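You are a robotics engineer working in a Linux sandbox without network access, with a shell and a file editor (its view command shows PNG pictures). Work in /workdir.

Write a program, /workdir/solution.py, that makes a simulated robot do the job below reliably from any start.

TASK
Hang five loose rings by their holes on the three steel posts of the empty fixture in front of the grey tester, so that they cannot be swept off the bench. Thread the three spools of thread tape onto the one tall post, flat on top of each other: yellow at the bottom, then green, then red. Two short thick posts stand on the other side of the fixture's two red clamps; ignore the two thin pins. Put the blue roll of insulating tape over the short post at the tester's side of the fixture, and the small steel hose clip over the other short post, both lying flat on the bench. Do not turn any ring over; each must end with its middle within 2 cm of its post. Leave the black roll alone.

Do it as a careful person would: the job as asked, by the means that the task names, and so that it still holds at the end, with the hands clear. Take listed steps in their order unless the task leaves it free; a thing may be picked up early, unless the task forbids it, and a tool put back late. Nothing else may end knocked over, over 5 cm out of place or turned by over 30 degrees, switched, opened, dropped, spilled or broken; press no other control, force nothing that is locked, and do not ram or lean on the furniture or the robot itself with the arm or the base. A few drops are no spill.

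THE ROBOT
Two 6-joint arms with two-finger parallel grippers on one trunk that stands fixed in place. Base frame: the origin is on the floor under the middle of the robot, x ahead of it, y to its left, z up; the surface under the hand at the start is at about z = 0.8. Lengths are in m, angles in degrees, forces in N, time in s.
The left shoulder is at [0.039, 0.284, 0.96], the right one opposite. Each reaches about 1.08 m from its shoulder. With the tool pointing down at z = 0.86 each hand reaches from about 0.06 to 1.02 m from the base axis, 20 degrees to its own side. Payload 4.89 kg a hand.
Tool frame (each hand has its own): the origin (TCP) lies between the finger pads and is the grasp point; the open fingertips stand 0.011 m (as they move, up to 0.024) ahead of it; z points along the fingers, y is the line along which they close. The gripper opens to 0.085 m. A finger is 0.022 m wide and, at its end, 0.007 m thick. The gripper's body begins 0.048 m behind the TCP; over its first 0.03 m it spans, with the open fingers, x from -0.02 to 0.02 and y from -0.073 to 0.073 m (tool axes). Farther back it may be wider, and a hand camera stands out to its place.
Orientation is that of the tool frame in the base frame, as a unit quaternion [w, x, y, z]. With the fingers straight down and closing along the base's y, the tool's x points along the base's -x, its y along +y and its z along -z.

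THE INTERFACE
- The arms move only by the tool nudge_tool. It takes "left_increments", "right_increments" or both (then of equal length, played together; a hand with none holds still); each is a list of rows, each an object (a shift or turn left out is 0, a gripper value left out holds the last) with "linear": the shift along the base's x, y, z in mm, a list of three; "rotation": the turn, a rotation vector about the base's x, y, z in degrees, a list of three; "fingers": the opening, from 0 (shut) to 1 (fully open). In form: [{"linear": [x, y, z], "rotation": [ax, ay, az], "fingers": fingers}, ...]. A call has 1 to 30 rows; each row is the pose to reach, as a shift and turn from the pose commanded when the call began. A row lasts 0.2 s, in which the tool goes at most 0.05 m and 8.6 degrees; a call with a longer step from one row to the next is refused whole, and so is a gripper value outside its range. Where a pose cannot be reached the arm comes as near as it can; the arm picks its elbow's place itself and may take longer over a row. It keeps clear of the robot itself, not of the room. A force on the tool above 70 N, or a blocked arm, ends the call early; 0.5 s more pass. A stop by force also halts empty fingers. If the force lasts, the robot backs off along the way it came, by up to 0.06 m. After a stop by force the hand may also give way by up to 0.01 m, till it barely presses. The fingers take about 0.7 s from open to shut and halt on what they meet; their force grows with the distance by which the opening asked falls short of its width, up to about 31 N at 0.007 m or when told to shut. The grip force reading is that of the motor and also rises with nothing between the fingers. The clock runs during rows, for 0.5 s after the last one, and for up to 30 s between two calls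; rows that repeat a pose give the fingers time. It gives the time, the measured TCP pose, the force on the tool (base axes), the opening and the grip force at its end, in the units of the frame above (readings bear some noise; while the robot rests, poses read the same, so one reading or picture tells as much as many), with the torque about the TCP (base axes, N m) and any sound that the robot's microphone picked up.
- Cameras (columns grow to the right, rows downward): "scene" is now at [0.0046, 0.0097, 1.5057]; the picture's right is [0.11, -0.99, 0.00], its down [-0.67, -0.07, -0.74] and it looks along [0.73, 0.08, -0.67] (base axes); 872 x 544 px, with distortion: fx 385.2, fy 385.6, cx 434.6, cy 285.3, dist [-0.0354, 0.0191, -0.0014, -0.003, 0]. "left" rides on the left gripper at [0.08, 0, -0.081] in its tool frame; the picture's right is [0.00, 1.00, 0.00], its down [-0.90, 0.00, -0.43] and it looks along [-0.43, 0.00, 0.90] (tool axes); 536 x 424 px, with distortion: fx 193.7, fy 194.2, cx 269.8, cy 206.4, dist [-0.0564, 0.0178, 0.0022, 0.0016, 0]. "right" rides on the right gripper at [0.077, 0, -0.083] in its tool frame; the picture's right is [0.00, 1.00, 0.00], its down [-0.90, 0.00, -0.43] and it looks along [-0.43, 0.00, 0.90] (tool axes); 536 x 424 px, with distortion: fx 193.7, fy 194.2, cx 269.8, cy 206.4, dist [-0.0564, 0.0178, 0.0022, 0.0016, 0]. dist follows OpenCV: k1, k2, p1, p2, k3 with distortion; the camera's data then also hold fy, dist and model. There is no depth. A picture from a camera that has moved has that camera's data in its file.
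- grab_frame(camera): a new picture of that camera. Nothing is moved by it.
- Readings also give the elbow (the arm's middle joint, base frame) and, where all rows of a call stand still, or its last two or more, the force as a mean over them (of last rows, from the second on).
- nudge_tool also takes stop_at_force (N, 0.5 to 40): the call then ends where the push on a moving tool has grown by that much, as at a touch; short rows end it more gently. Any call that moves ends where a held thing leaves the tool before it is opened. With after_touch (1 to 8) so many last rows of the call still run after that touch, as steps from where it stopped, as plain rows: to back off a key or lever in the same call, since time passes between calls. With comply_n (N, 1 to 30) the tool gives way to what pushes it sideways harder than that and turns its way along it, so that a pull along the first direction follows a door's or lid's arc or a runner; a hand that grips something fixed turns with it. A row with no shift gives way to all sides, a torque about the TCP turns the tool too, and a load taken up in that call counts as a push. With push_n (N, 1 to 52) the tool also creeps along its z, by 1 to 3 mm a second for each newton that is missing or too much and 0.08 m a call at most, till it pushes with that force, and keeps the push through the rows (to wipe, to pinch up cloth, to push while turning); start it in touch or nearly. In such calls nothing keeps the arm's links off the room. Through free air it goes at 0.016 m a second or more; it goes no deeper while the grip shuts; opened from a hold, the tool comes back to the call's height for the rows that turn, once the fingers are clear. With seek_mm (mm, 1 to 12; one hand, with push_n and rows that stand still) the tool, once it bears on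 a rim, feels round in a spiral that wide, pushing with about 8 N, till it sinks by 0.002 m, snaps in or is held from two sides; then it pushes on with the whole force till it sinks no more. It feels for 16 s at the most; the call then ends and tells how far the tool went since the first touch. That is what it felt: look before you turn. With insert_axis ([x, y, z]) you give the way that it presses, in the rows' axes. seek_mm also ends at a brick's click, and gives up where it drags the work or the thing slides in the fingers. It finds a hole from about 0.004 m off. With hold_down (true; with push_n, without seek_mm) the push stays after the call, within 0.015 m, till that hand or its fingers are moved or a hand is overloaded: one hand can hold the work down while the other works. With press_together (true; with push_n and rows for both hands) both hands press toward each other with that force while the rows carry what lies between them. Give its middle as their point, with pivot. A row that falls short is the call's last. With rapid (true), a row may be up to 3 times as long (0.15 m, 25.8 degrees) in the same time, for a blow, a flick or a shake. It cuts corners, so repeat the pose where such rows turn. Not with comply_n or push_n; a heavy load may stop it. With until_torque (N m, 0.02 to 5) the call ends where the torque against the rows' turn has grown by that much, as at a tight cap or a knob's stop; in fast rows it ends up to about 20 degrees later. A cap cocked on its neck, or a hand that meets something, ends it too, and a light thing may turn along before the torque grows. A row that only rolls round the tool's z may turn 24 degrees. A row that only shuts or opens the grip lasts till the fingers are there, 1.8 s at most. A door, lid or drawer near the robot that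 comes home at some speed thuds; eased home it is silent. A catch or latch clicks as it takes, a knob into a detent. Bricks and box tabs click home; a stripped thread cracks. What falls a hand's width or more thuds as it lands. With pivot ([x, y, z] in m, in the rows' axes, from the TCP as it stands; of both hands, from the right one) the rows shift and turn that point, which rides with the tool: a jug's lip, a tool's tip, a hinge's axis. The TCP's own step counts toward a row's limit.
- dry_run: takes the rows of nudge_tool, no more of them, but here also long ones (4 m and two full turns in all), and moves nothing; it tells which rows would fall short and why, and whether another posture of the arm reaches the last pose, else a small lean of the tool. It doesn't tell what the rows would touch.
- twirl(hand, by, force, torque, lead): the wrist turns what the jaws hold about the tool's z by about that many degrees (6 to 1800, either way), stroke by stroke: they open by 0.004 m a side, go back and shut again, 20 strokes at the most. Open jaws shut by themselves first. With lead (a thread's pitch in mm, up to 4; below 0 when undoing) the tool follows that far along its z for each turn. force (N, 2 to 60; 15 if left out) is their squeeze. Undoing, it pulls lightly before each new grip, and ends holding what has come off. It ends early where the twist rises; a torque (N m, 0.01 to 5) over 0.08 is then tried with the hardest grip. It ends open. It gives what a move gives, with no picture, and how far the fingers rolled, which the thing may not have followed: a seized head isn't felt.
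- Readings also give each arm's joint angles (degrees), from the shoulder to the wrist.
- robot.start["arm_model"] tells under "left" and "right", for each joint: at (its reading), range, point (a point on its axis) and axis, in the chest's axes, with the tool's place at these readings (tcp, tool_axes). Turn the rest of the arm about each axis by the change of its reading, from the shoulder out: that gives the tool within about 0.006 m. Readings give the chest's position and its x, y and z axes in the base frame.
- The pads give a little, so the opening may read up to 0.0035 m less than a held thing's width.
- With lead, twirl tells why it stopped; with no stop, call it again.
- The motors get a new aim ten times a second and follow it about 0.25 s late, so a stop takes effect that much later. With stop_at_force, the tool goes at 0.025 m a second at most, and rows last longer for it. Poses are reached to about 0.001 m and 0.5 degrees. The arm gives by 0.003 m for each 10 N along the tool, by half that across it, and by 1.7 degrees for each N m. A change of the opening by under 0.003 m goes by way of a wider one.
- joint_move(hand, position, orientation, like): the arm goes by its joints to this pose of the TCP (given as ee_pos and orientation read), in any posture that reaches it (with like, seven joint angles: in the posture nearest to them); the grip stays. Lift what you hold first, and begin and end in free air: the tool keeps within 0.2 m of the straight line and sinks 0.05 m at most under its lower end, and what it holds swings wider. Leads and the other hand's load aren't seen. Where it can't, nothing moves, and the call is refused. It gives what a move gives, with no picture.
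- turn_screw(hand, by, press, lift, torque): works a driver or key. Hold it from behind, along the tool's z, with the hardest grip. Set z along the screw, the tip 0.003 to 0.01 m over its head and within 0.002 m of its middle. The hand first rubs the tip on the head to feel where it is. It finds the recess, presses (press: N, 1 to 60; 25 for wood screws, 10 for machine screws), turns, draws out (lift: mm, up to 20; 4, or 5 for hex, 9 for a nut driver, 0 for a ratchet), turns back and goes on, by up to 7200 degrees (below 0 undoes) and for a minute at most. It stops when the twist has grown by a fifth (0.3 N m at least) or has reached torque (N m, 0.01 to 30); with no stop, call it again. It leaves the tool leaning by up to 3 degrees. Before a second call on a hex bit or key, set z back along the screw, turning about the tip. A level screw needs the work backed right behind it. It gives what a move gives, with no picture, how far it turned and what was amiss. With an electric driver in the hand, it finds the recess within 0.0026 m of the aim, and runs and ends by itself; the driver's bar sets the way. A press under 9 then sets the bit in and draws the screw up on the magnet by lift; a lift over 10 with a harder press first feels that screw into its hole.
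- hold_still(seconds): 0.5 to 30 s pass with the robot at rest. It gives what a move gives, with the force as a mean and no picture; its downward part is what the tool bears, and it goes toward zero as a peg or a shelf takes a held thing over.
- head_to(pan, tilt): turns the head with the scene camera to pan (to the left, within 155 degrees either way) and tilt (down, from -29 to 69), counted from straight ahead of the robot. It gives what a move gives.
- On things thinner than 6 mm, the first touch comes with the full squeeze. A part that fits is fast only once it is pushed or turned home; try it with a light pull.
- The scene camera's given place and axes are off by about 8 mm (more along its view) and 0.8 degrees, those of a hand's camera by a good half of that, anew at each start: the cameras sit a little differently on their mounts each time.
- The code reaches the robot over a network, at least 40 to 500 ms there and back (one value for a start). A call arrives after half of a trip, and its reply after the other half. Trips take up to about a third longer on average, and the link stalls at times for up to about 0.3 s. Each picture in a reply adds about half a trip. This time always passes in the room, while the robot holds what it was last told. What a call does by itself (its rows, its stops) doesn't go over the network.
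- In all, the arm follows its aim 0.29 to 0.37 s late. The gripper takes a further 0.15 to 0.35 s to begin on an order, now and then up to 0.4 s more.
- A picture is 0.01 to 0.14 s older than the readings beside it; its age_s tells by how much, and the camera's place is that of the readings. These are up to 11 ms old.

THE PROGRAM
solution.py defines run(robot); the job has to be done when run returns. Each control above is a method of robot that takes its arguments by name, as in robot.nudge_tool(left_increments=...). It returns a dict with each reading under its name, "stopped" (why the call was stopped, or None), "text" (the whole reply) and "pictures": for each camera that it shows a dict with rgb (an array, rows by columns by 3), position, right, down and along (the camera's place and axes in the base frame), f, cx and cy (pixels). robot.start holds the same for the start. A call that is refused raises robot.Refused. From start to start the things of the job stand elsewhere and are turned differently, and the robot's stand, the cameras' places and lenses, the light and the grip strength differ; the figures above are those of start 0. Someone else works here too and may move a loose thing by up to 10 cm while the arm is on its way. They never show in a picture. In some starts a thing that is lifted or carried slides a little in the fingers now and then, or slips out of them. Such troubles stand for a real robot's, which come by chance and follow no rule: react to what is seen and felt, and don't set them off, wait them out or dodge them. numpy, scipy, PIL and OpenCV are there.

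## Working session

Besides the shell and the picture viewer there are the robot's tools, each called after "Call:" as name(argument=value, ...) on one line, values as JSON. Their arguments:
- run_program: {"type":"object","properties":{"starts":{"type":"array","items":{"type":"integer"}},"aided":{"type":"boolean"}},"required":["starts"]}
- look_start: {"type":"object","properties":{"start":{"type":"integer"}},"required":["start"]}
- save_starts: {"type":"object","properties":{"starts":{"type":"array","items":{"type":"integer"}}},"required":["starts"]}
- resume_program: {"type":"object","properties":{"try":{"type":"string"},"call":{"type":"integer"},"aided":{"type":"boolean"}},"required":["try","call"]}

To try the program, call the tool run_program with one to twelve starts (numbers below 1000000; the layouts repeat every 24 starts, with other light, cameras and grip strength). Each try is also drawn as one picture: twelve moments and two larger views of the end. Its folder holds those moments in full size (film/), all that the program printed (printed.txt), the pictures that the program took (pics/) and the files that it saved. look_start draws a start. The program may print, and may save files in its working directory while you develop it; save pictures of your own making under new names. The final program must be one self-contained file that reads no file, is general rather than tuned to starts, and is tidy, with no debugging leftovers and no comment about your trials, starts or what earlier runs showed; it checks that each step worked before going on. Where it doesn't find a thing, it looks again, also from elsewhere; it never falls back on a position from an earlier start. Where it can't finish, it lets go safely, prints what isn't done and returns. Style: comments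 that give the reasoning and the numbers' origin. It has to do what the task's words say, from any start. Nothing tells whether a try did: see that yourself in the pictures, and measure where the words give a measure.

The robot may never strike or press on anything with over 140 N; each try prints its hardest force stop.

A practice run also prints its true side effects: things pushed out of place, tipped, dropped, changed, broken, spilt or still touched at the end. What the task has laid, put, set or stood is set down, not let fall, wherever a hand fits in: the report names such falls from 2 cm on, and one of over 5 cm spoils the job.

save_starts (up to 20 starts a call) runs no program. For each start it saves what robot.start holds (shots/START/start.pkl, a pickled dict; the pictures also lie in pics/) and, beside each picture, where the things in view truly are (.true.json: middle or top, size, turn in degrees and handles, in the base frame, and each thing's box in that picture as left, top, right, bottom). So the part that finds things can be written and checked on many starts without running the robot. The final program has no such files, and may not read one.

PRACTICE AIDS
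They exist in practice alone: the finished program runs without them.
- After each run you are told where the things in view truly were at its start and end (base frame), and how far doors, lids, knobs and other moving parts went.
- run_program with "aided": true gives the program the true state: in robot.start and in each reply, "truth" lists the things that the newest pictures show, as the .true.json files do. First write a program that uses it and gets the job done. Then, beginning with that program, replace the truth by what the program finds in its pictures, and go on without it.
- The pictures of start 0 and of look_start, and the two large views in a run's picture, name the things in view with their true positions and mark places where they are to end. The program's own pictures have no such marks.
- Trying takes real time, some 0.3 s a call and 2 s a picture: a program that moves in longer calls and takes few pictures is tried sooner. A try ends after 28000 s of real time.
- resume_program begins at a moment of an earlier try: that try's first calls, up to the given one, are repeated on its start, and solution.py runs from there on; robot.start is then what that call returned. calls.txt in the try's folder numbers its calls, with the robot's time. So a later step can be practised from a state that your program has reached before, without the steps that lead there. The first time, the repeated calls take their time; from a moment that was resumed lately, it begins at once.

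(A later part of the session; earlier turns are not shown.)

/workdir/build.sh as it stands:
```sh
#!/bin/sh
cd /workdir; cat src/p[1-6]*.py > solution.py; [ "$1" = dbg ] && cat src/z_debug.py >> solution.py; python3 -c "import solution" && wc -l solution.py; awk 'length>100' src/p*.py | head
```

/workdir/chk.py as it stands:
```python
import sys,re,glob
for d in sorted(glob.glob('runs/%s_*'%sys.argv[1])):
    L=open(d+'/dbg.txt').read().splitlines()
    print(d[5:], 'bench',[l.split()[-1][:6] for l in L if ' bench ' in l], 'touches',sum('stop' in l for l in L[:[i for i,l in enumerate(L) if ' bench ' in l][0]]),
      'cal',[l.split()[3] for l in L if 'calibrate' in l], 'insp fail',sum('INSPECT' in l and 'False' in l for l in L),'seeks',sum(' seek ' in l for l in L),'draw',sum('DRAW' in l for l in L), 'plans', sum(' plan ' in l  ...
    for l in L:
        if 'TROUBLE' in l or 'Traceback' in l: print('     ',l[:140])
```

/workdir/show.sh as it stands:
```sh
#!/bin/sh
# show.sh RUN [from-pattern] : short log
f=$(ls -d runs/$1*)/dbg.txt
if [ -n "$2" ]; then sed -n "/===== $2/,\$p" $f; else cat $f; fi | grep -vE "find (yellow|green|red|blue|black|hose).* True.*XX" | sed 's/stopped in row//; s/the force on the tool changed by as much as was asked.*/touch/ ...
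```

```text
truly, at the start (base frame, m): hose clip middle [0.719, -0.044, 0.804], turned -49.0 degrees; blue bench top top [0.91, 0.07, 0.8], turned -90.0 degrees; insulating tape middle [0.532, -0.117, 0.809], turned -6.0 degrees; thread tape spool middle [0.503, 0.072, 0.807], turned -80.0 degrees; thread tape spool middle [0.616, -0.085, 0.807], turned -91.0 degrees; thread tape spool middle [0.673, 0.023, 0.807], turned -108.0 degrees; loose bypass pump outlet elbow middle [0.653, 0.321, 0.851], turned to 0.0 degrees (shut 0.0, open -90.0); insulating tape middle [0.57, 0.16, 0.809], turned -90.0 degrees; test front clamp lever middle [0.695, 0.05, 0.851], turned to 42.0 degrees (shut 0.0, open 42.0); loose bypass pump inlet elbow middle [0.777, 0.321, 0.851], turned to 0.0 degrees (shut 0.0, open -90.0); test front clamp arm middle [0.737, 0.05, 0.845], turned to 80.0 degrees (shut 0.0, open 80.0); pressure switch pump middle [0.714, -0.341, 0.847], turned -90.0 degrees; bypass pump middle [0.715, 0.405, 0.847], turned -90.0 degrees; loose switch pump outlet elbow middle [0.653, -0.414, 0.851], turned to 0.0 degrees (shut 0.0, open -90.0); long brass hose barb middle [0.646, -0.443, 0.851], turned 90.0 degrees; red pump lead middle [0.789, -0.253, 0.806]
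truly, at the end (base frame, m): hose clip middle [0.766, -0.006, 0.804], turned -100.0 degrees; blue bench top top [0.91, 0.07, 0.8], turned -90.0 degrees; insulating tape middle [0.854, -0.003, 0.809], turned 24.0 degrees; thread tape spool middle [0.79, 0.147, 0.807], turned -73.0 degrees; thread tape spool middle [0.789, 0.147, 0.822], turned -90.0 degrees; thread tape spool middle [0.791, 0.149, 0.837], turned -107.0 degrees; red pump lead middle [0.477, 0.671, 0.806]; black pump lead middle [0.483, 0.675, 0.806]; long brass hose barb middle [0.646, -0.443, 0.851], turned 90.0 degrees; bay five pump connector middle [0.59, 0.649, 0.807], turned -13.0 degrees; loose switch pump outlet elbow middle [0.653, -0.414, 0.851], turned to 0.0 degrees (shut 0.0, open -90.0); pressure switch pump middle [0.492, 0.842, 0.847], turned 90.0 degrees; loose bypass pump outlet elbow middle [0.653, 0.321, 0.851], turned to 0.0 degrees (shut 0.0, open -90.0); bay five rear clamp lever middle [0.574, 0.811, 0.857], turned to -0.0 degrees (shut 0.0, open 42.0)
truly, parts that move: loose bypass pump outlet elbow turns from 0 (shut) to -90 (open) degrees: 0 at the start, 0 to 0 on the way, 0 at the end; test front clamp lever turns from 0 (shut) to 42 (open) degrees: 42 at the start, 42 to 42 on the way, 42 at the end; loose bypass pump inlet elbow turns from 0 (shut) to -90 (open) degrees: 0 at the start, 0 to 0 on the way, 0 at the end; test front clamp arm turns from 0 (shut) to 80 (open) degrees: 80 at the start, 80 to 80 on the way, 80 at the end; loose switch pump outlet elbow turns from 0 (shut) to -90 (open) degrees: 0 at the start, 0 to 0 on the way, 0 at the end; test rear clamp arm turns from 0 (shut) to 80 (open) degrees: 80 at the start, 80 to 80 on the way, 80 at the end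; test rear clamp lever turns from 0 (shut) to 42 (open) degrees: 42 at the start, 42 to 42 on the way, 42 at the end; pump run switch turns from -18 (shut) to 18 (open) degrees: -18 at the start, -18 to -18 on the way, -18 at the end
All five rings hang on their posts.

start 132: the program ran to its end; ended at 600 s after 190 calls; force stops 0; side effects: none; picture: runs/015_start132/film.png
truly, at the start (base frame, m): hose clip middle [0.572, 0.03, 0.804], turned 157.0 degrees; blue bench top top [0.86, 0.12, 0.8], turned -90.0 degrees; insulating tape middle [0.469, -0.119, 0.809], turned 41.0 degrees; thread tape spool middle [0.394, 0.161, 0.807], turned 125.0 degrees; thread tape spool middle [0.422, 0.03, 0.807], turned 162.0 degrees; thread tape spool middle [0.561, 0.13, 0.807], turned 139.0 degrees; loose bypass pump inlet elbow middle [0.727, 0.371, 0.851], turned to 0.0 degrees (shut 0.0, open -90.0); loose bypass pump outlet elbow middle [0.603, 0.371, 0.851], turned to 0.0 degrees (shut 0.0, open -90.0); bypass pump middle [0.665, 0.455, 0.847], turned -90.0 degrees; loose bypass pump connector middle [0.773, 0.408, 0.807], turned -86.0 degrees; test front clamp arm middle [0.687, 0.1, 0.845], turned to 80.0 degrees (shut 0.0, open 80.0); test front clamp lever middle [0.645, 0.1, 0.851], turned to 42.0 degrees (shut 0.0, open 42.0); red pump lead middle [0.739, 0.532, 0.806]; black pump lead middle [0.742, 0.538, 0.806]; pliers middle [0.844, 0.499, 0.808], turned -94.0 degrees; pressure switch pump middle [0.664, -0.291, 0.847], turned -90.0 degrees
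truly, at the end (base frame, m): hose clip middle [0.717, 0.044, 0.804], turned -100.0 degrees; blue bench top top [0.86, 0.12, 0.8], turned -90.0 degrees; insulating tape middle [0.804, 0.047, 0.809], turned 72.0 degrees; thread tape spool middle [0.739, 0.198, 0.807], turned 125.0 degrees; thread tape spool middle [0.74, 0.197, 0.822], turned 162.0 degrees; thread tape spool middle [0.74, 0.197, 0.837], turned 139.0 degrees; red pump lead middle [0.427, 0.721, 0.806]; long brass hose barb middle [0.596, -0.393, 0.851], turned 90.0 degrees; black pump lead middle [0.433, 0.725, 0.806]; loose bypass pump outlet elbow middle [0.603, 0.371, 0.851], turned to 0.0 degrees (shut 0.0, open -90.0); loose switch pump outlet elbow middle [0.603, -0.364, 0.851], turned to 0.0 degrees (shut 0.0, open -90.0); bay five pump connector middle [0.54, 0.699, 0.807], turned -13.0 degrees; insulating tape middle [0.407, 0.26, 0.809], turned -90.0 degrees; bypass pump middle [0.665, 0.455, 0.847], turned -90.0 degrees; bay five front clamp lever middle [0.36, 0.861, 0.857], turned to -0.0 degrees (shut 0.0, open 42.0)
truly, parts that move: loose bypass pump inlet elbow turns from 0 (shut) to -90 (open) degrees: 0 at the start, 0 to 0 on the way, 0 at the end; loose bypass pump outlet elbow turns from 0 (shut) to -90 (open) degrees: 0 at the start, 0 to 0 on the way, 0 at the end; test front clamp arm turns from 0 (shut) to 80 (open) degrees: 80 at the start, 80 to 80 on the way, 80 at the end; test front clamp lever turns from 0 (shut) to 42 (open) degrees: 42 at the start, 42 to 42 on the way, 42 at the end; test rear clamp arm turns from 0 (shut) to 80 (open) degrees: 80 at the start, 80 to 80 on the way, 80 at the end; loose switch pump outlet elbow turns from 0 (shut) to -90 (open)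 degrees: 0 at the start, 0 to 0 on the way, 0 at the end; test rear clamp lever turns from 0 (shut) to 42 (open) degrees: 42 at the start, 42 to 42 on the way, 42 at the end; vent button slides from 0 (shut) to 2 (open) mm: -0 at the start, -0 to -0 on the way, -0 at the end
All five rings hang on their posts.

start 134: the program ran to its end; ended at 603 s after 182 calls; force stops 0; side effects: none; picture: runs/015_start134/film.png
truly, at the start (base frame, m): hose clip middle [0.672, -0.071, 0.804], turned 28.0 degrees; blue bench top top [0.91, 0.02, 0.8], turned -90.0 degrees; insulating tape middle [0.577, -0.199, 0.809], turned -146.0 degrees; thread tape spool middle [0.449, 0.041, 0.807], turned -93.0 degrees; thread tape spool middle [0.466, -0.102, 0.807], turned -136.0 degrees; thread tape spool middle [0.637, 0.003, 0.807], turned -41.0 degrees; pressure switch pump middle [0.714, -0.391, 0.847], turned -90.0 degrees; loose switch pump outlet elbow middle [0.653, -0.464, 0.851], turned to 0.0 degrees (shut 0.0, open -90.0); loose bypass pump outlet elbow middle [0.653, 0.271, 0.851], turned to 0.0 degrees (shut 0.0, open -90.0); long brass hose barb middle [0.646, -0.493, 0.851], turned 90.0 degrees; loose switch pump inlet elbow middle [0.777, -0.464, 0.851], turned to 0.0 degrees (shut 0.0, open -90.0); insulating tape middle [0.57, 0.19, 0.809], turned -90.0 degrees; long brass hose barb middle [0.784, -0.493, 0.851], turned 90.0 degrees; bypass pump middle [0.715, 0.355, 0.847], turned -90.0 degrees; loose bypass pump inlet elbow middle [0.777, 0.271, 0.851], turned to 0.0 degrees (shut 0.0, open -90.0); red pump lead middle [0.789, -0.303, 0.806]
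truly, at the end (base frame, m): hose clip middle [0.767, -0.055, 0.804], turned -100.0 degrees; blue bench top top [0.91, 0.02, 0.8], turned -90.0 degrees; insulating tape middle [0.853, -0.054, 0.809], turned -115.0 degrees; thread tape spool middle [0.79, 0.098, 0.807], turned -92.0 degrees; thread tape spool middle [0.789, 0.097, 0.822], turned -134.0 degrees; thread tape spool middle [0.79, 0.098, 0.837], turned -40.0 degrees; red pump lead middle [0.477, 0.621, 0.806]; black pump lead middle [0.483, 0.625, 0.806]; bay five front clamp lever middle [0.41, 0.761, 0.857], turned to -0.0 degrees (shut 0.0, open 42.0); bay five front clamp arm middle [0.438, 0.761, 0.824], turned to 0.0 degrees (shut 0.0, open 80.0); long brass hose barb middle [0.646, -0.493, 0.851], turned 90.0 degrees; bay five pump connector middle [0.59, 0.599, 0.807], turned -13.0 degrees; loose switch pump outlet elbow middle [0.653, -0.464, 0.851], turned to 0.0 degrees (shut 0.0, open -90.0); pressure switch pump middle [0.492, 0.792, 0.847], turned 90.0 degrees; bay five rear clamp lever middle [0.574, 0.761, 0.857], turned to -0.0 degrees (shut 0.0, open 42.0); bay five rear clamp arm middle [0.547, 0.761, 0.824], turned to 0.0 degrees (shut 0.0, open 80.0)
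truly, parts that move: loose switch pump outlet elbow turns from 0 (shut) to -90 (open) degrees: 0 at the start, 0 to 0 on the way, 0 at the end; loose bypass pump outlet elbow turns from 0 (shut) to -90 (open) degrees: 0 at the start, 0 to 0 on the way, 0 at the end; loose switch pump inlet elbow turns from 0 (shut) to -90 (open) degrees: 0 at the start, 0 to 0 on the way, 0 at the end; loose bypass pump inlet elbow turns from 0 (shut) to -90 (open) degrees: 0 at the start, 0 to 0 on the way, 0 at the end; test front clamp lever turns from 0 (shut) to 42 (open) degrees: 42 at the start, 42 to 42 on the way, 42 at the end; test front clamp arm turns from 0 (shut) to 80 (open) degrees: 80 at the start, 80 to 80 on the way, 80 at the end; test rear clamp arm turns from 0 (shut) to 80 (open) degrees: 80 at the start, 80 to 80 on the way, 80 at the end; test rear clamp lever turns from 0 (shut) to 42 (open) degrees: 42 at the start, 42 to 42 on the way, 42 at the end
All five rings hang on their posts.

start 136: the program ran to its end; ended at 674 s after 214 calls; force stops 0; side effects: none; picture: runs/015_start136/film.png
truly, at the start (base frame, m): hose clip middle [0.791, -0.114, 0.804], turned -93.0 degrees; blue bench top top [0.91, 0.12, 0.8], turned -90.0 degrees; insulating tape middle [0.587, -0.14, 0.809], turned -85.0 degrees; thread tape spool middle [0.519, 0.093, 0.807], turned -89.0 degrees; thread tape spool middle [0.499, -0.034, 0.807], turned -51.0 degrees; thread tape spool middle [0.694, 0.036, 0.807], turned -24.0 degrees; loose switch pump outlet elbow middle [0.653, -0.364, 0.851], turned to 0.0 degrees (shut 0.0, open -90.0); long brass hose barb middle [0.646, -0.393, 0.851], turned 90.0 degrees; pressure switch pump middle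 [0.714, -0.291, 0.847], turned -90.0 degrees; loose bypass pump outlet elbow middle [0.653, 0.371, 0.851], turned to 0.0 degrees (shut 0.0, open -90.0); loose bypass pump inlet elbow middle [0.777, 0.371, 0.851], turned to 0.0 degrees (shut 0.0, open -90.0); loose switch pump inlet elbow middle [0.777, -0.364, 0.851], turned to 0.0 degrees (shut 0.0, open -90.0); long brass hose barb middle [0.784, -0.393, 0.851], turned 90.0 degrees; test front clamp lever middle [0.695, 0.1, 0.851], turned to 42.0 degrees (shut 0.0, open 42.0); bypass pump middle [0.715, 0.455, 0.847], turned -90.0 degrees; test front clamp arm middle [0.737, 0.1, 0.845], turned to 80.0 degrees (shut 0.0, open 80.0)
truly, at the end (base frame, m): hose clip middle [0.767, 0.045, 0.804], turned -98.0 degrees; blue bench top top [0.91, 0.12, 0.8], turned -90.0 degrees; insulating tape middle [0.853, 0.047, 0.809], turned -29.0 degrees; thread tape spool middle [0.789, 0.197, 0.807], turned -88.0 degrees; thread tape spool middle [0.789, 0.198, 0.822], turned -46.0 degrees; thread tape spool middle [0.789, 0.198, 0.837], turned -24.0 degrees; red pump lead middle [0.477, 0.721, 0.806]; black pump lead middle [0.483, 0.725, 0.806]; long brass hose barb middle [0.646, -0.393, 0.851], turned 90.0 degrees; loose bypass pump outlet elbow middle [0.653, 0.371, 0.851], turned to 0.0 degrees (shut 0.0, open -90.0); loose switch pump outlet elbow middle [0.653, -0.364, 0.851], turned to 0.0 degrees (shut 0.0, open -90.0); bay five pump connector middle [0.59, 0.699, 0.807], turned -13.0 degrees; bay five front clamp lever middle [0.41, 0.861, 0.857], turned to -0.0 degrees (shut 0.0, open 42.0)
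truly, parts that move: loose switch pump outlet elbow turns from 0 (shut) to -90 (open) degrees: 0 at the start, 0 to 0 on the way, 0 at the end; loose bypass pump outlet elbow turns from 0 (shut) to -90 (open) degrees: 0 at the start, 0 to 0 on the way, 0 at the end; loose bypass pump inlet elbow turns from 0 (shut) to -90 (open) degrees: 0 at the start, 0 to 0 on the way, 0 at the end; loose switch pump inlet elbow turns from 0 (shut) to -90 (open) degrees: 0 at the start, 0 to 0 on the way, 0 at the end; test front clamp lever turns from 0 (shut) to 42 (open) degrees: 42 at the start, 42 to 42 on the way, 42 at the end; test front clamp arm turns from 0 (shut) to 80 (open) degrees: 80 at the start, 80 to 80 on the way, 80 at the end; test rear clamp arm turns from 0 (shut) to 80 (open) degrees: 80 at the start, 80 to 80 on the way, 80 at the end; test rear clamp lever turns from 0 (shut) to 42 (open) degrees: 42 at the start, 42 to 42 on the way, 42 at the end
Trouble: the green spool left the fingers.
Trouble: the blue roll left the fingers.
All five rings hang on their posts.

start 139: the program ran to its end; ended at 699 s after 200 calls; force stops 0; side effects: none; picture: runs/015_start139/film.png
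truly, at the start (base frame, m): hose clip middle [0.611, -0.008, 0.804], turned -49.0 degrees; blue bench top top [0.91, 0.02, 0.8], turned -90.0 degrees; insulating tape middle [0.516, -0.163, 0.809], turned -90.0 degrees; thread tape spool middle [0.381, 0.104, 0.807], turned 180.0 degrees; thread tape spool middle [0.38, -0.042, 0.807], turned -101.0 degrees; thread tape spool middle [0.545, 0.0, 0.807], turned -90.0 degrees; loose bypass pump outlet elbow middle [0.653, 0.271, 0.851], turned to 0.0 degrees (shut 0.0, open -90.0); insulating tape middle [0.475, 0.16, 0.809], turned -90.0 degrees; pressure switch pump middle [0.714, -0.391, 0.847], turned -90.0 degrees; black pump lead middle [0.792, -0.297, 0.806]; red pump lead middle [0.789, -0.303, 0.806]; loose switch pump outlet elbow middle [0.653, -0.464, 0.851], turned to 0.0 degrees (shut 0.0, open -90.0); test front clamp lever middle [0.695, 0.0, 0.851], turned to 42.0 degrees (shut 0.0, open 42.0); long brass hose barb middle [0.646, -0.493, 0.851], turned 90.0 degrees; bypass pump middle [0.715, 0.355, 0.847], turned -90.0 degrees; test front clamp arm middle [0.737, 0.0, 0.845], turned to 80.0 degrees (shut 0.0, open 80.0)
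truly, at the end (base frame, m): hose clip middle [0.767, -0.055, 0.804], turned -99.0 degrees; blue bench top top [0.91, 0.02, 0.8], turned -90.0 degrees; insulating tape middle [0.854, -0.054, 0.809], turned -59.0 degrees; thread tape spool middle [0.789, 0.098, 0.807], turned -172.0 degrees; thread tape spool middle [0.79, 0.098, 0.822], turned -94.0 degrees; thread tape spool middle [0.789, 0.097, 0.837], turned -90.0 degrees; red pump lead middle [0.477, 0.621, 0.806]; black pump lead middle [0.483, 0.625, 0.806]; bay five front clamp lever middle [0.41, 0.761, 0.857], turned to -0.0 degrees (shut 0.0, open 42.0); bay five front clamp arm middle [0.438, 0.761, 0.824], turned to 0.0 degrees (shut 0.0, open 80.0); long brass hose barb middle [0.646, -0.493, 0.851], turned 90.0 degrees; bay five pump connector middle [0.59, 0.599, 0.807], turned -13.0 degrees; pressure switch pump middle [0.492, 0.792, 0.847], turned 90.0 degrees; loose switch pump outlet elbow middle [0.653, -0.464, 0.851], turned to 0.0 degrees (shut 0.0, open -90.0); bay five rear clamp lever middle [0.574, 0.761, 0.857], turned to -0.0 degrees (shut 0.0, open 42.0); bay five rear clamp arm middle [0.547, 0.761, 0.824], turned to 0.0 degrees (shut 0.0, open 80.0)
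truly, parts that move: loose bypass pump outlet elbow turns from 0 (shut) to -90 (open) degrees: 0 at the start, 0 to 0 on the way, 0 at the end; loose switch pump outlet elbow turns from 0 (shut) to -90 (open) degrees: 0 at the start, 0 to 0 on the way, 0 at the end; test front clamp lever turns from 0 (shut) to 42 (open) degrees: 42 at the start, 42 to 42 on the way, 42 at the end; test front clamp arm turns from 0 (shut) to 80 (open) degrees: 80 at the start, 80 to 80 on the way, 80 at the end; loose bypass pump inlet elbow turns from 0 (shut) to -90 (open) degrees: 0 at the start, 0 to 0 on the way, 0 at the end; test rear clamp arm turns from 0 (shut) to 80 (open) degrees: 80 at the start, 80 to 80 on the way, 80 at the end; test rear clamp lever turns from 0 (shut) to 42 (open) degrees: 42 at the start, 42 to 42 on the way, 42 at the end; voltage dial turns from 0 (shut) to 240 (open) degrees: 0 at the start, 0 to 0 on the way, 0 at the end
Trouble: the green spool left the fingers.
All five rings hang on their posts.

start 141: the program ran to its end; ended at 633 s after 191 calls; force stops 0; side effects: none; picture: runs/015_start141/film.png
truly, at the start (base frame, m): hose clip middle [0.617, -0.178, 0.804], turned -79.0 degrees; blue bench top top [0.86, 0.07, 0.8], turned -90.0 degrees; insulating tape middle [0.452, -0.235, 0.809], turned -62.0 degrees; thread tape spool middle [0.403, 0.07, 0.807], turned 29.0 degrees; thread tape spool middle [0.463, -0.082, 0.807], turned 40.0 degrees; thread tape spool middle [0.587, -0.045, 0.807], turned 100.0 degrees; loose bypass pump outlet elbow middle [0.603, 0.321, 0.851], turned to 0.0 degrees (shut 0.0, open -90.0); insulating tape middle [0.52, 0.143, 0.809], turned -90.0 degrees; test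 front clamp lever middle [0.645, 0.05, 0.851], turned to 42.0 degrees (shut 0.0, open 42.0); pressure switch pump middle [0.664, -0.341, 0.847], turned -90.0 degrees; test front clamp arm middle [0.687, 0.05, 0.845], turned to 80.0 degrees (shut 0.0, open 80.0); loose switch pump outlet elbow middle [0.603, -0.414, 0.851], turned to 0.0 degrees (shut 0.0, open -90.0); loose bypass pump inlet elbow middle [0.727, 0.321, 0.851], turned to 0.0 degrees (shut 0.0, open -90.0); long brass hose barb middle [0.596, -0.443, 0.851], turned 90.0 degrees; loose switch pump inlet elbow middle [0.727, -0.414, 0.851], turned to 0.0 degrees (shut 0.0, open -90.0); bypass pump middle [0.665, 0.405, 0.847], turned -90.0 degrees
truly, at the end (base frame, m): hose clip middle [0.717, -0.005, 0.804], turned -99.0 degrees; blue bench top top [0.86, 0.07, 0.8], turned -90.0 degrees; insulating tape middle [0.804, -0.003, 0.809], turned -37.0 degrees; thread tape spool middle [0.74, 0.148, 0.807], turned 29.0 degrees; thread tape spool middle [0.74, 0.147, 0.822], turned 40.0 degrees; thread tape spool middle [0.739, 0.147, 0.837], turned 103.0 degrees; red pump lead middle [0.427, 0.671, 0.806]; black pump lead middle [0.433, 0.675, 0.806]; long brass hose barb middle [0.596, -0.443, 0.851], turned 90.0 degrees; loose switch pump outlet elbow middle [0.603, -0.414, 0.851], turned to 0.0 degrees (shut 0.0, open -90.0); bay five pump connector middle [0.54, 0.649, 0.807], turned -13.0 degrees; loose bypass pump outlet elbow middle [0.603, 0.321, 0.851], turned to 0.0 degrees (shut 0.0, open -90.0); pressure switch pump middle [0.442, 0.842, 0.847], turned 90.0 degrees; bypass pump middle [0.665, 0.405, 0.847], turned -90.0 degrees; bay five rear clamp lever middle [0.524, 0.811, 0.857], turned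 to -0.0 degrees (shut 0.0, open 42.0); bay five rear clamp arm middle [0.497, 0.811, 0.824], turned to 0.0 degrees (shut 0.0, open 80.0)
truly, parts that move: loose bypass pump outlet elbow turns from 0 (shut) to -90 (open) degrees: 0 at the start, 0 to 0 on the way, 0 at the end; test front clamp lever turns from 0 (shut) to 42 (open) degrees: 42 at the start, 42 to 42 on the way, 42 at the end; test front clamp arm turns from 0 (shut) to 80 (open) degrees: 80 at the start, 80 to 80 on the way, 80 at the end; loose switch pump outlet elbow turns from 0 (shut) to -90 (open) degrees: 0 at the start, 0 to 0 on the way, 0 at the end; loose bypass pump inlet elbow turns from 0 (shut) to -90 (open) degrees: 0 at the start, 0 to 0 on the way, 0 at the end; loose switch pump inlet elbow turns from 0 (shut) to -90 (open) degrees: 0 at the start, 0 to 0 on the way, 0 at the end; test rear clamp arm turns from 0 (shut) to 80 (open) degrees: 80 at the start, 80 to 80 on the way, 80 at the end; test rear clamp lever turns from 0 (shut) to 42 (open) degrees: 42 at the start, 42 to 42 on the way, 42 at the end
All five rings hang on their posts.
```

```bash
cd /workdir && python3 chk.py 015; ./show.sh 015_start123 green | sed -n '1,/===== red/p' | grep -vE "find (yellow|red|blue|black|hose)" | cut -c1-180
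```

```text
015_start121 bench ['0.7996'] touches 2 cal ['True', 'True'] insp fail 0 seeks 1 draw 0 plans 10 indirect 0
015_start123 bench ['0.7997'] touches 2 cal ['True', 'True'] insp fail 0 seeks 1 draw 0 plans 16 indirect 0
       316  217 TROUBLE the yellow spool left the fingers 
       435  327 TROUBLE the fingers touched something short of the green spool 
015_start125 bench ['0.7998'] touches 2 cal ['True', 'True'] insp fail 0 seeks 1 draw 0 plans 10 indirect 0
015_start126 bench ['0.7999'] touches 2 cal ['True', 'True'] insp fail 0 seeks 1 draw 0 plans 10 indirect 0
015_start128 bench ['0.7997'] touches 2 cal ['True', 'True'] insp fail 0 seeks 2 draw 0 plans 15 indirect 0
       326  199 TROUBLE the yellow spool left the fingers 
015_start129 bench ['0.7995'] touches 2 cal ['True', 'True'] insp fail 0 seeks 0 draw 0 plans 10 indirect 0
015_start131 bench ['0.7997'] touches 2 cal ['True', 'True'] insp fail 0 seeks 0 draw 0 plans 11 indirect 0
015_start132 bench ['0.7997'] touches 2 cal ['True', 'True'] insp fail 0 seeks 2 draw 0 plans 10 indirect 0
015_start134 bench ['0.7998'] touches 2 cal ['True', 'True'] insp fail 0 seeks 1 draw 0 plans 10 indirect 0
015_start136 bench ['0.7997'] touches 2 cal ['True', 'True'] insp fail 0 seeks 1 draw 0 plans 17 indirect 0
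       438  290 TROUBLE the green spool left the fingers 
       619  484 TROUBLE the blue roll left the fingers 
015_start139 bench ['0.7996'] touches 2 cal ['True', 'True'] insp fail 0 seeks 1 draw 0 plans 14 indirect 0
       424  315 TROUBLE the green spool left the fingers 
015_start141 bench ['0.7996'] touches 2 cal ['True', 'True'] insp fail 0 seeks 1 draw 0 plans 11 indirect 0
 414  302 ===== green spool
 415  302 plan green spool left [   0.543    0.074    0.822 -110.       0.   ] room 10 w 54 back 0 True
 428  320 look 24 left [   0.543    0.074    0.875 -109.958    0.038]
 429  320   find green spool 0.01 True [0.5432 0.0744 0.8148] [0. 0.] 0.0 F0.95
 430  320 plan green spool left [   0.543    0.074    0.822 -110.       0.   ] room 10 w 54 back 0 True
 435  327   stop left [0.543  0.0738 0.8315] [-0.4, -0.1, 1.2] 0.0684  21 (left hand): touch
 435  327 TROUBLE the fingers touched something short of the green spool 
 438  331 plan green spool left [   0.543    0.074    0.822 -170.       0.   ] room 10 w 54 back 0 True
 444  337 look 25 left [   0.543    0.074    0.875 -170.049   -0.054]
 446  337   find green spool 0.01 False [0.5432 0.0744 0.8148] [0. 0.] 0.0 F0.00 L0.00(z0 t0)
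 446  337   find green spool 0.19 True [0.583  0.0403 0.8148] [0. 0.] 0.0 F0.89
 446  337 plan green spool left [   0.583    0.04     0.822 -110.       0.   ] room 10 w 54 back 0 True
 452  345 look 26 left [   0.583    0.04     0.875 -110.041    0.019]
 453  345   find green spool 0.01 True [0.5824 0.0403 0.8148] [0. 0.] 0.0 F0.96
 454  345 plan green spool left [   0.582    0.04     0.822 -110.       0.   ] room 10 w 54 back 0 True
 459  353 look 27 left [   0.582    0.04     0.822 -110.041    0.019]
 464  358 picked gap 0.0527 held [0.6 0.  6.7] F0.98
 464  358   route 29 z 0.861 0.887
 481  374 look 28 left [   0.789    0.147    0.885 -110.041    0.019]
 481  374   load gap 0.0527 held [ 0.9 -0.4  6.7] F0.86 F0.87 F0.87
 494  386   stop left [0.7888 0.1472 0.8366] [-0.2, 0.1, -0.8] 0.0527  19 (left hand): touch
 494  386 let go off by [-0.8  0.2  0.1]
 506  401 look 29 left [ 0.789  0.148  0.93  19.962 -0.041]
 511  409 look 30 left [   0.79     0.148    0.93  -110.022   -0.051]
 512  409   find green spool 0.01 True [0.7884 0.1475 0.8299] [0. 0.] 0.0 F0.88
 512  409 INSPECT green spool True [-0.8 -0.5 -0.4] tilt 0.3 share 0.86
 512  409 hung green spool
 512  409 ===== red spool
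```

```bash
cd /workdir && cat src/x_exp3.py; cat t13.py | head -40
```

```text
# ---- practice only: let rings go near their posts, then recover
_truth = {}
def _rd(r, arm, reply): pass
_look0 = Arm.look
def _look1(arm):
    reply = arm.robot.grab_frame(camera=arm.side)
    _truth[0] = reply.get("truth")
    v = View(reply["pictures"][arm.side], arm.mount, arm.tcp, arm.axes, arm.gap); _look(v, arm)
    return v
Arm.look = _look1
def _run(robot):
    job = Job(robot); job.survey(); job.hang_all()
    rng = np.random.default_rng(int(abs(robot.start["left_ft_force"][0] * 1e3 + robot.start["left_ee_pos"][0] * 1e6)))
    y, g, red, blue, clip = job.wanted
    for k, ring in enumerate(PLAN(clip, blue, red)):
        if not ring.hung: continue
        try:
            _log("STAGE", k, ring.name); _W[0] = ring
            arm, way, direct = job.approach(ring); job.pick(arm, way)
            over = arm.posts[ring.post] + (ring.height + 0.008) * UP
            arm.go([arm.load.pose_at(over, arm.pose[3])], SLOW, BUMP)
            pts = np.vstack([hand_points(round(arm.gap + PLAY, 3)), arm.load.points()]); sky = job.bench.skyline(ring)
            for _ in range(3000):
                d, a = (rng.uniform(0.012, 0.036), rng.uniform(100, 230) if k % 2 == 0 else rng.uniform(0, 360)) if ring.is_clip else (rng.uniform(0.005, 0.05), rng.uniform(0, 360))
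                goal = arm.load.pose_at(over + d * heading(a), rng.uniform(-150, 150))
                p = placed(pts, goal)
                if arm.reaches(goal) and (sky[job.bench.cells(p)] - p[:, 2]).max() < 0.008: break
            else: goal = arm.pose
            job.travel(arm, goal); arm.go([goal], SLOW, BUMP)
            arm.nudge([{"fingers": float((arm.load.width + PLAY) / OPEN)}]); arm.gap_before = arm.gap
            _log("DROPPED at d %.0f a %.0f" % (d * 1000, a), arm.load_place())
            ring.place = job.level(ring, arm.load_place()); arm.load = None
            if job.at_post(ring): ring.place = job.seat(ring, arm)
        except Trouble as t:
            print("staging failed", t)
        t0 = _RT[0]; job.hang(ring)
        print("stage", k, ring.name, "d %.0f a %.0f" % (d * 1000, a), "hung" if ring.hung else "NOT HUNG", "%.0f s" % (_RT[0] - t0))
    job.recover(); job.finish()
PLAN = lambda clip, blue, red: [clip, clip, clip, blue, red]
from lib import *
for run in sys.argv[1:]:
    t0=time.time(); job,V=replay(run); s=int(run.split('start')[1]); d,th=dev.start(s%24); t1=time.time()
    sp=[t for t in th if t['name']=='thread tape spool']; ro=[t for t in th if t['name']=='insulating tape']; c=[t for t in th if t['name']=='hose clip']
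    ro.sort(key=lambda t:t['centre'][1])
    print(run,round(t1-t0),[None if r.place is None else round(1000*np.hypot(*(r.place[:2]-t['centre'][:2])),1).item() for r,t in zip(job.rings,sp+ro[:1]+c+ro[1:])], job.rings[4].yaw, c[0]['yaw'],end=' ')
    clip=job.rings[4]
    for r in job.rings[:4]: r.place=job.seat(r,job.arms[0])
    p=job.bench.plan(clip,job.seat(clip,job.arms[1]),job.arms[::-1]); print(p and (p[0].side,p[1].poses[-1][3:],round(p[1].room,4),p[1].load.width,p[2]),round(time.time()-t1))
```

```bash
cd /workdir && sed -i 's/^PLAN = .*/PLAN = lambda clip, blue, red: [clip, blue, clip, blue, clip]/' src/x_exp3.py && ./build.sh dbg && cat src/x_exp3.py >> solution.py && python3 -c "import solution"
```

```text
1450 solution.py
```

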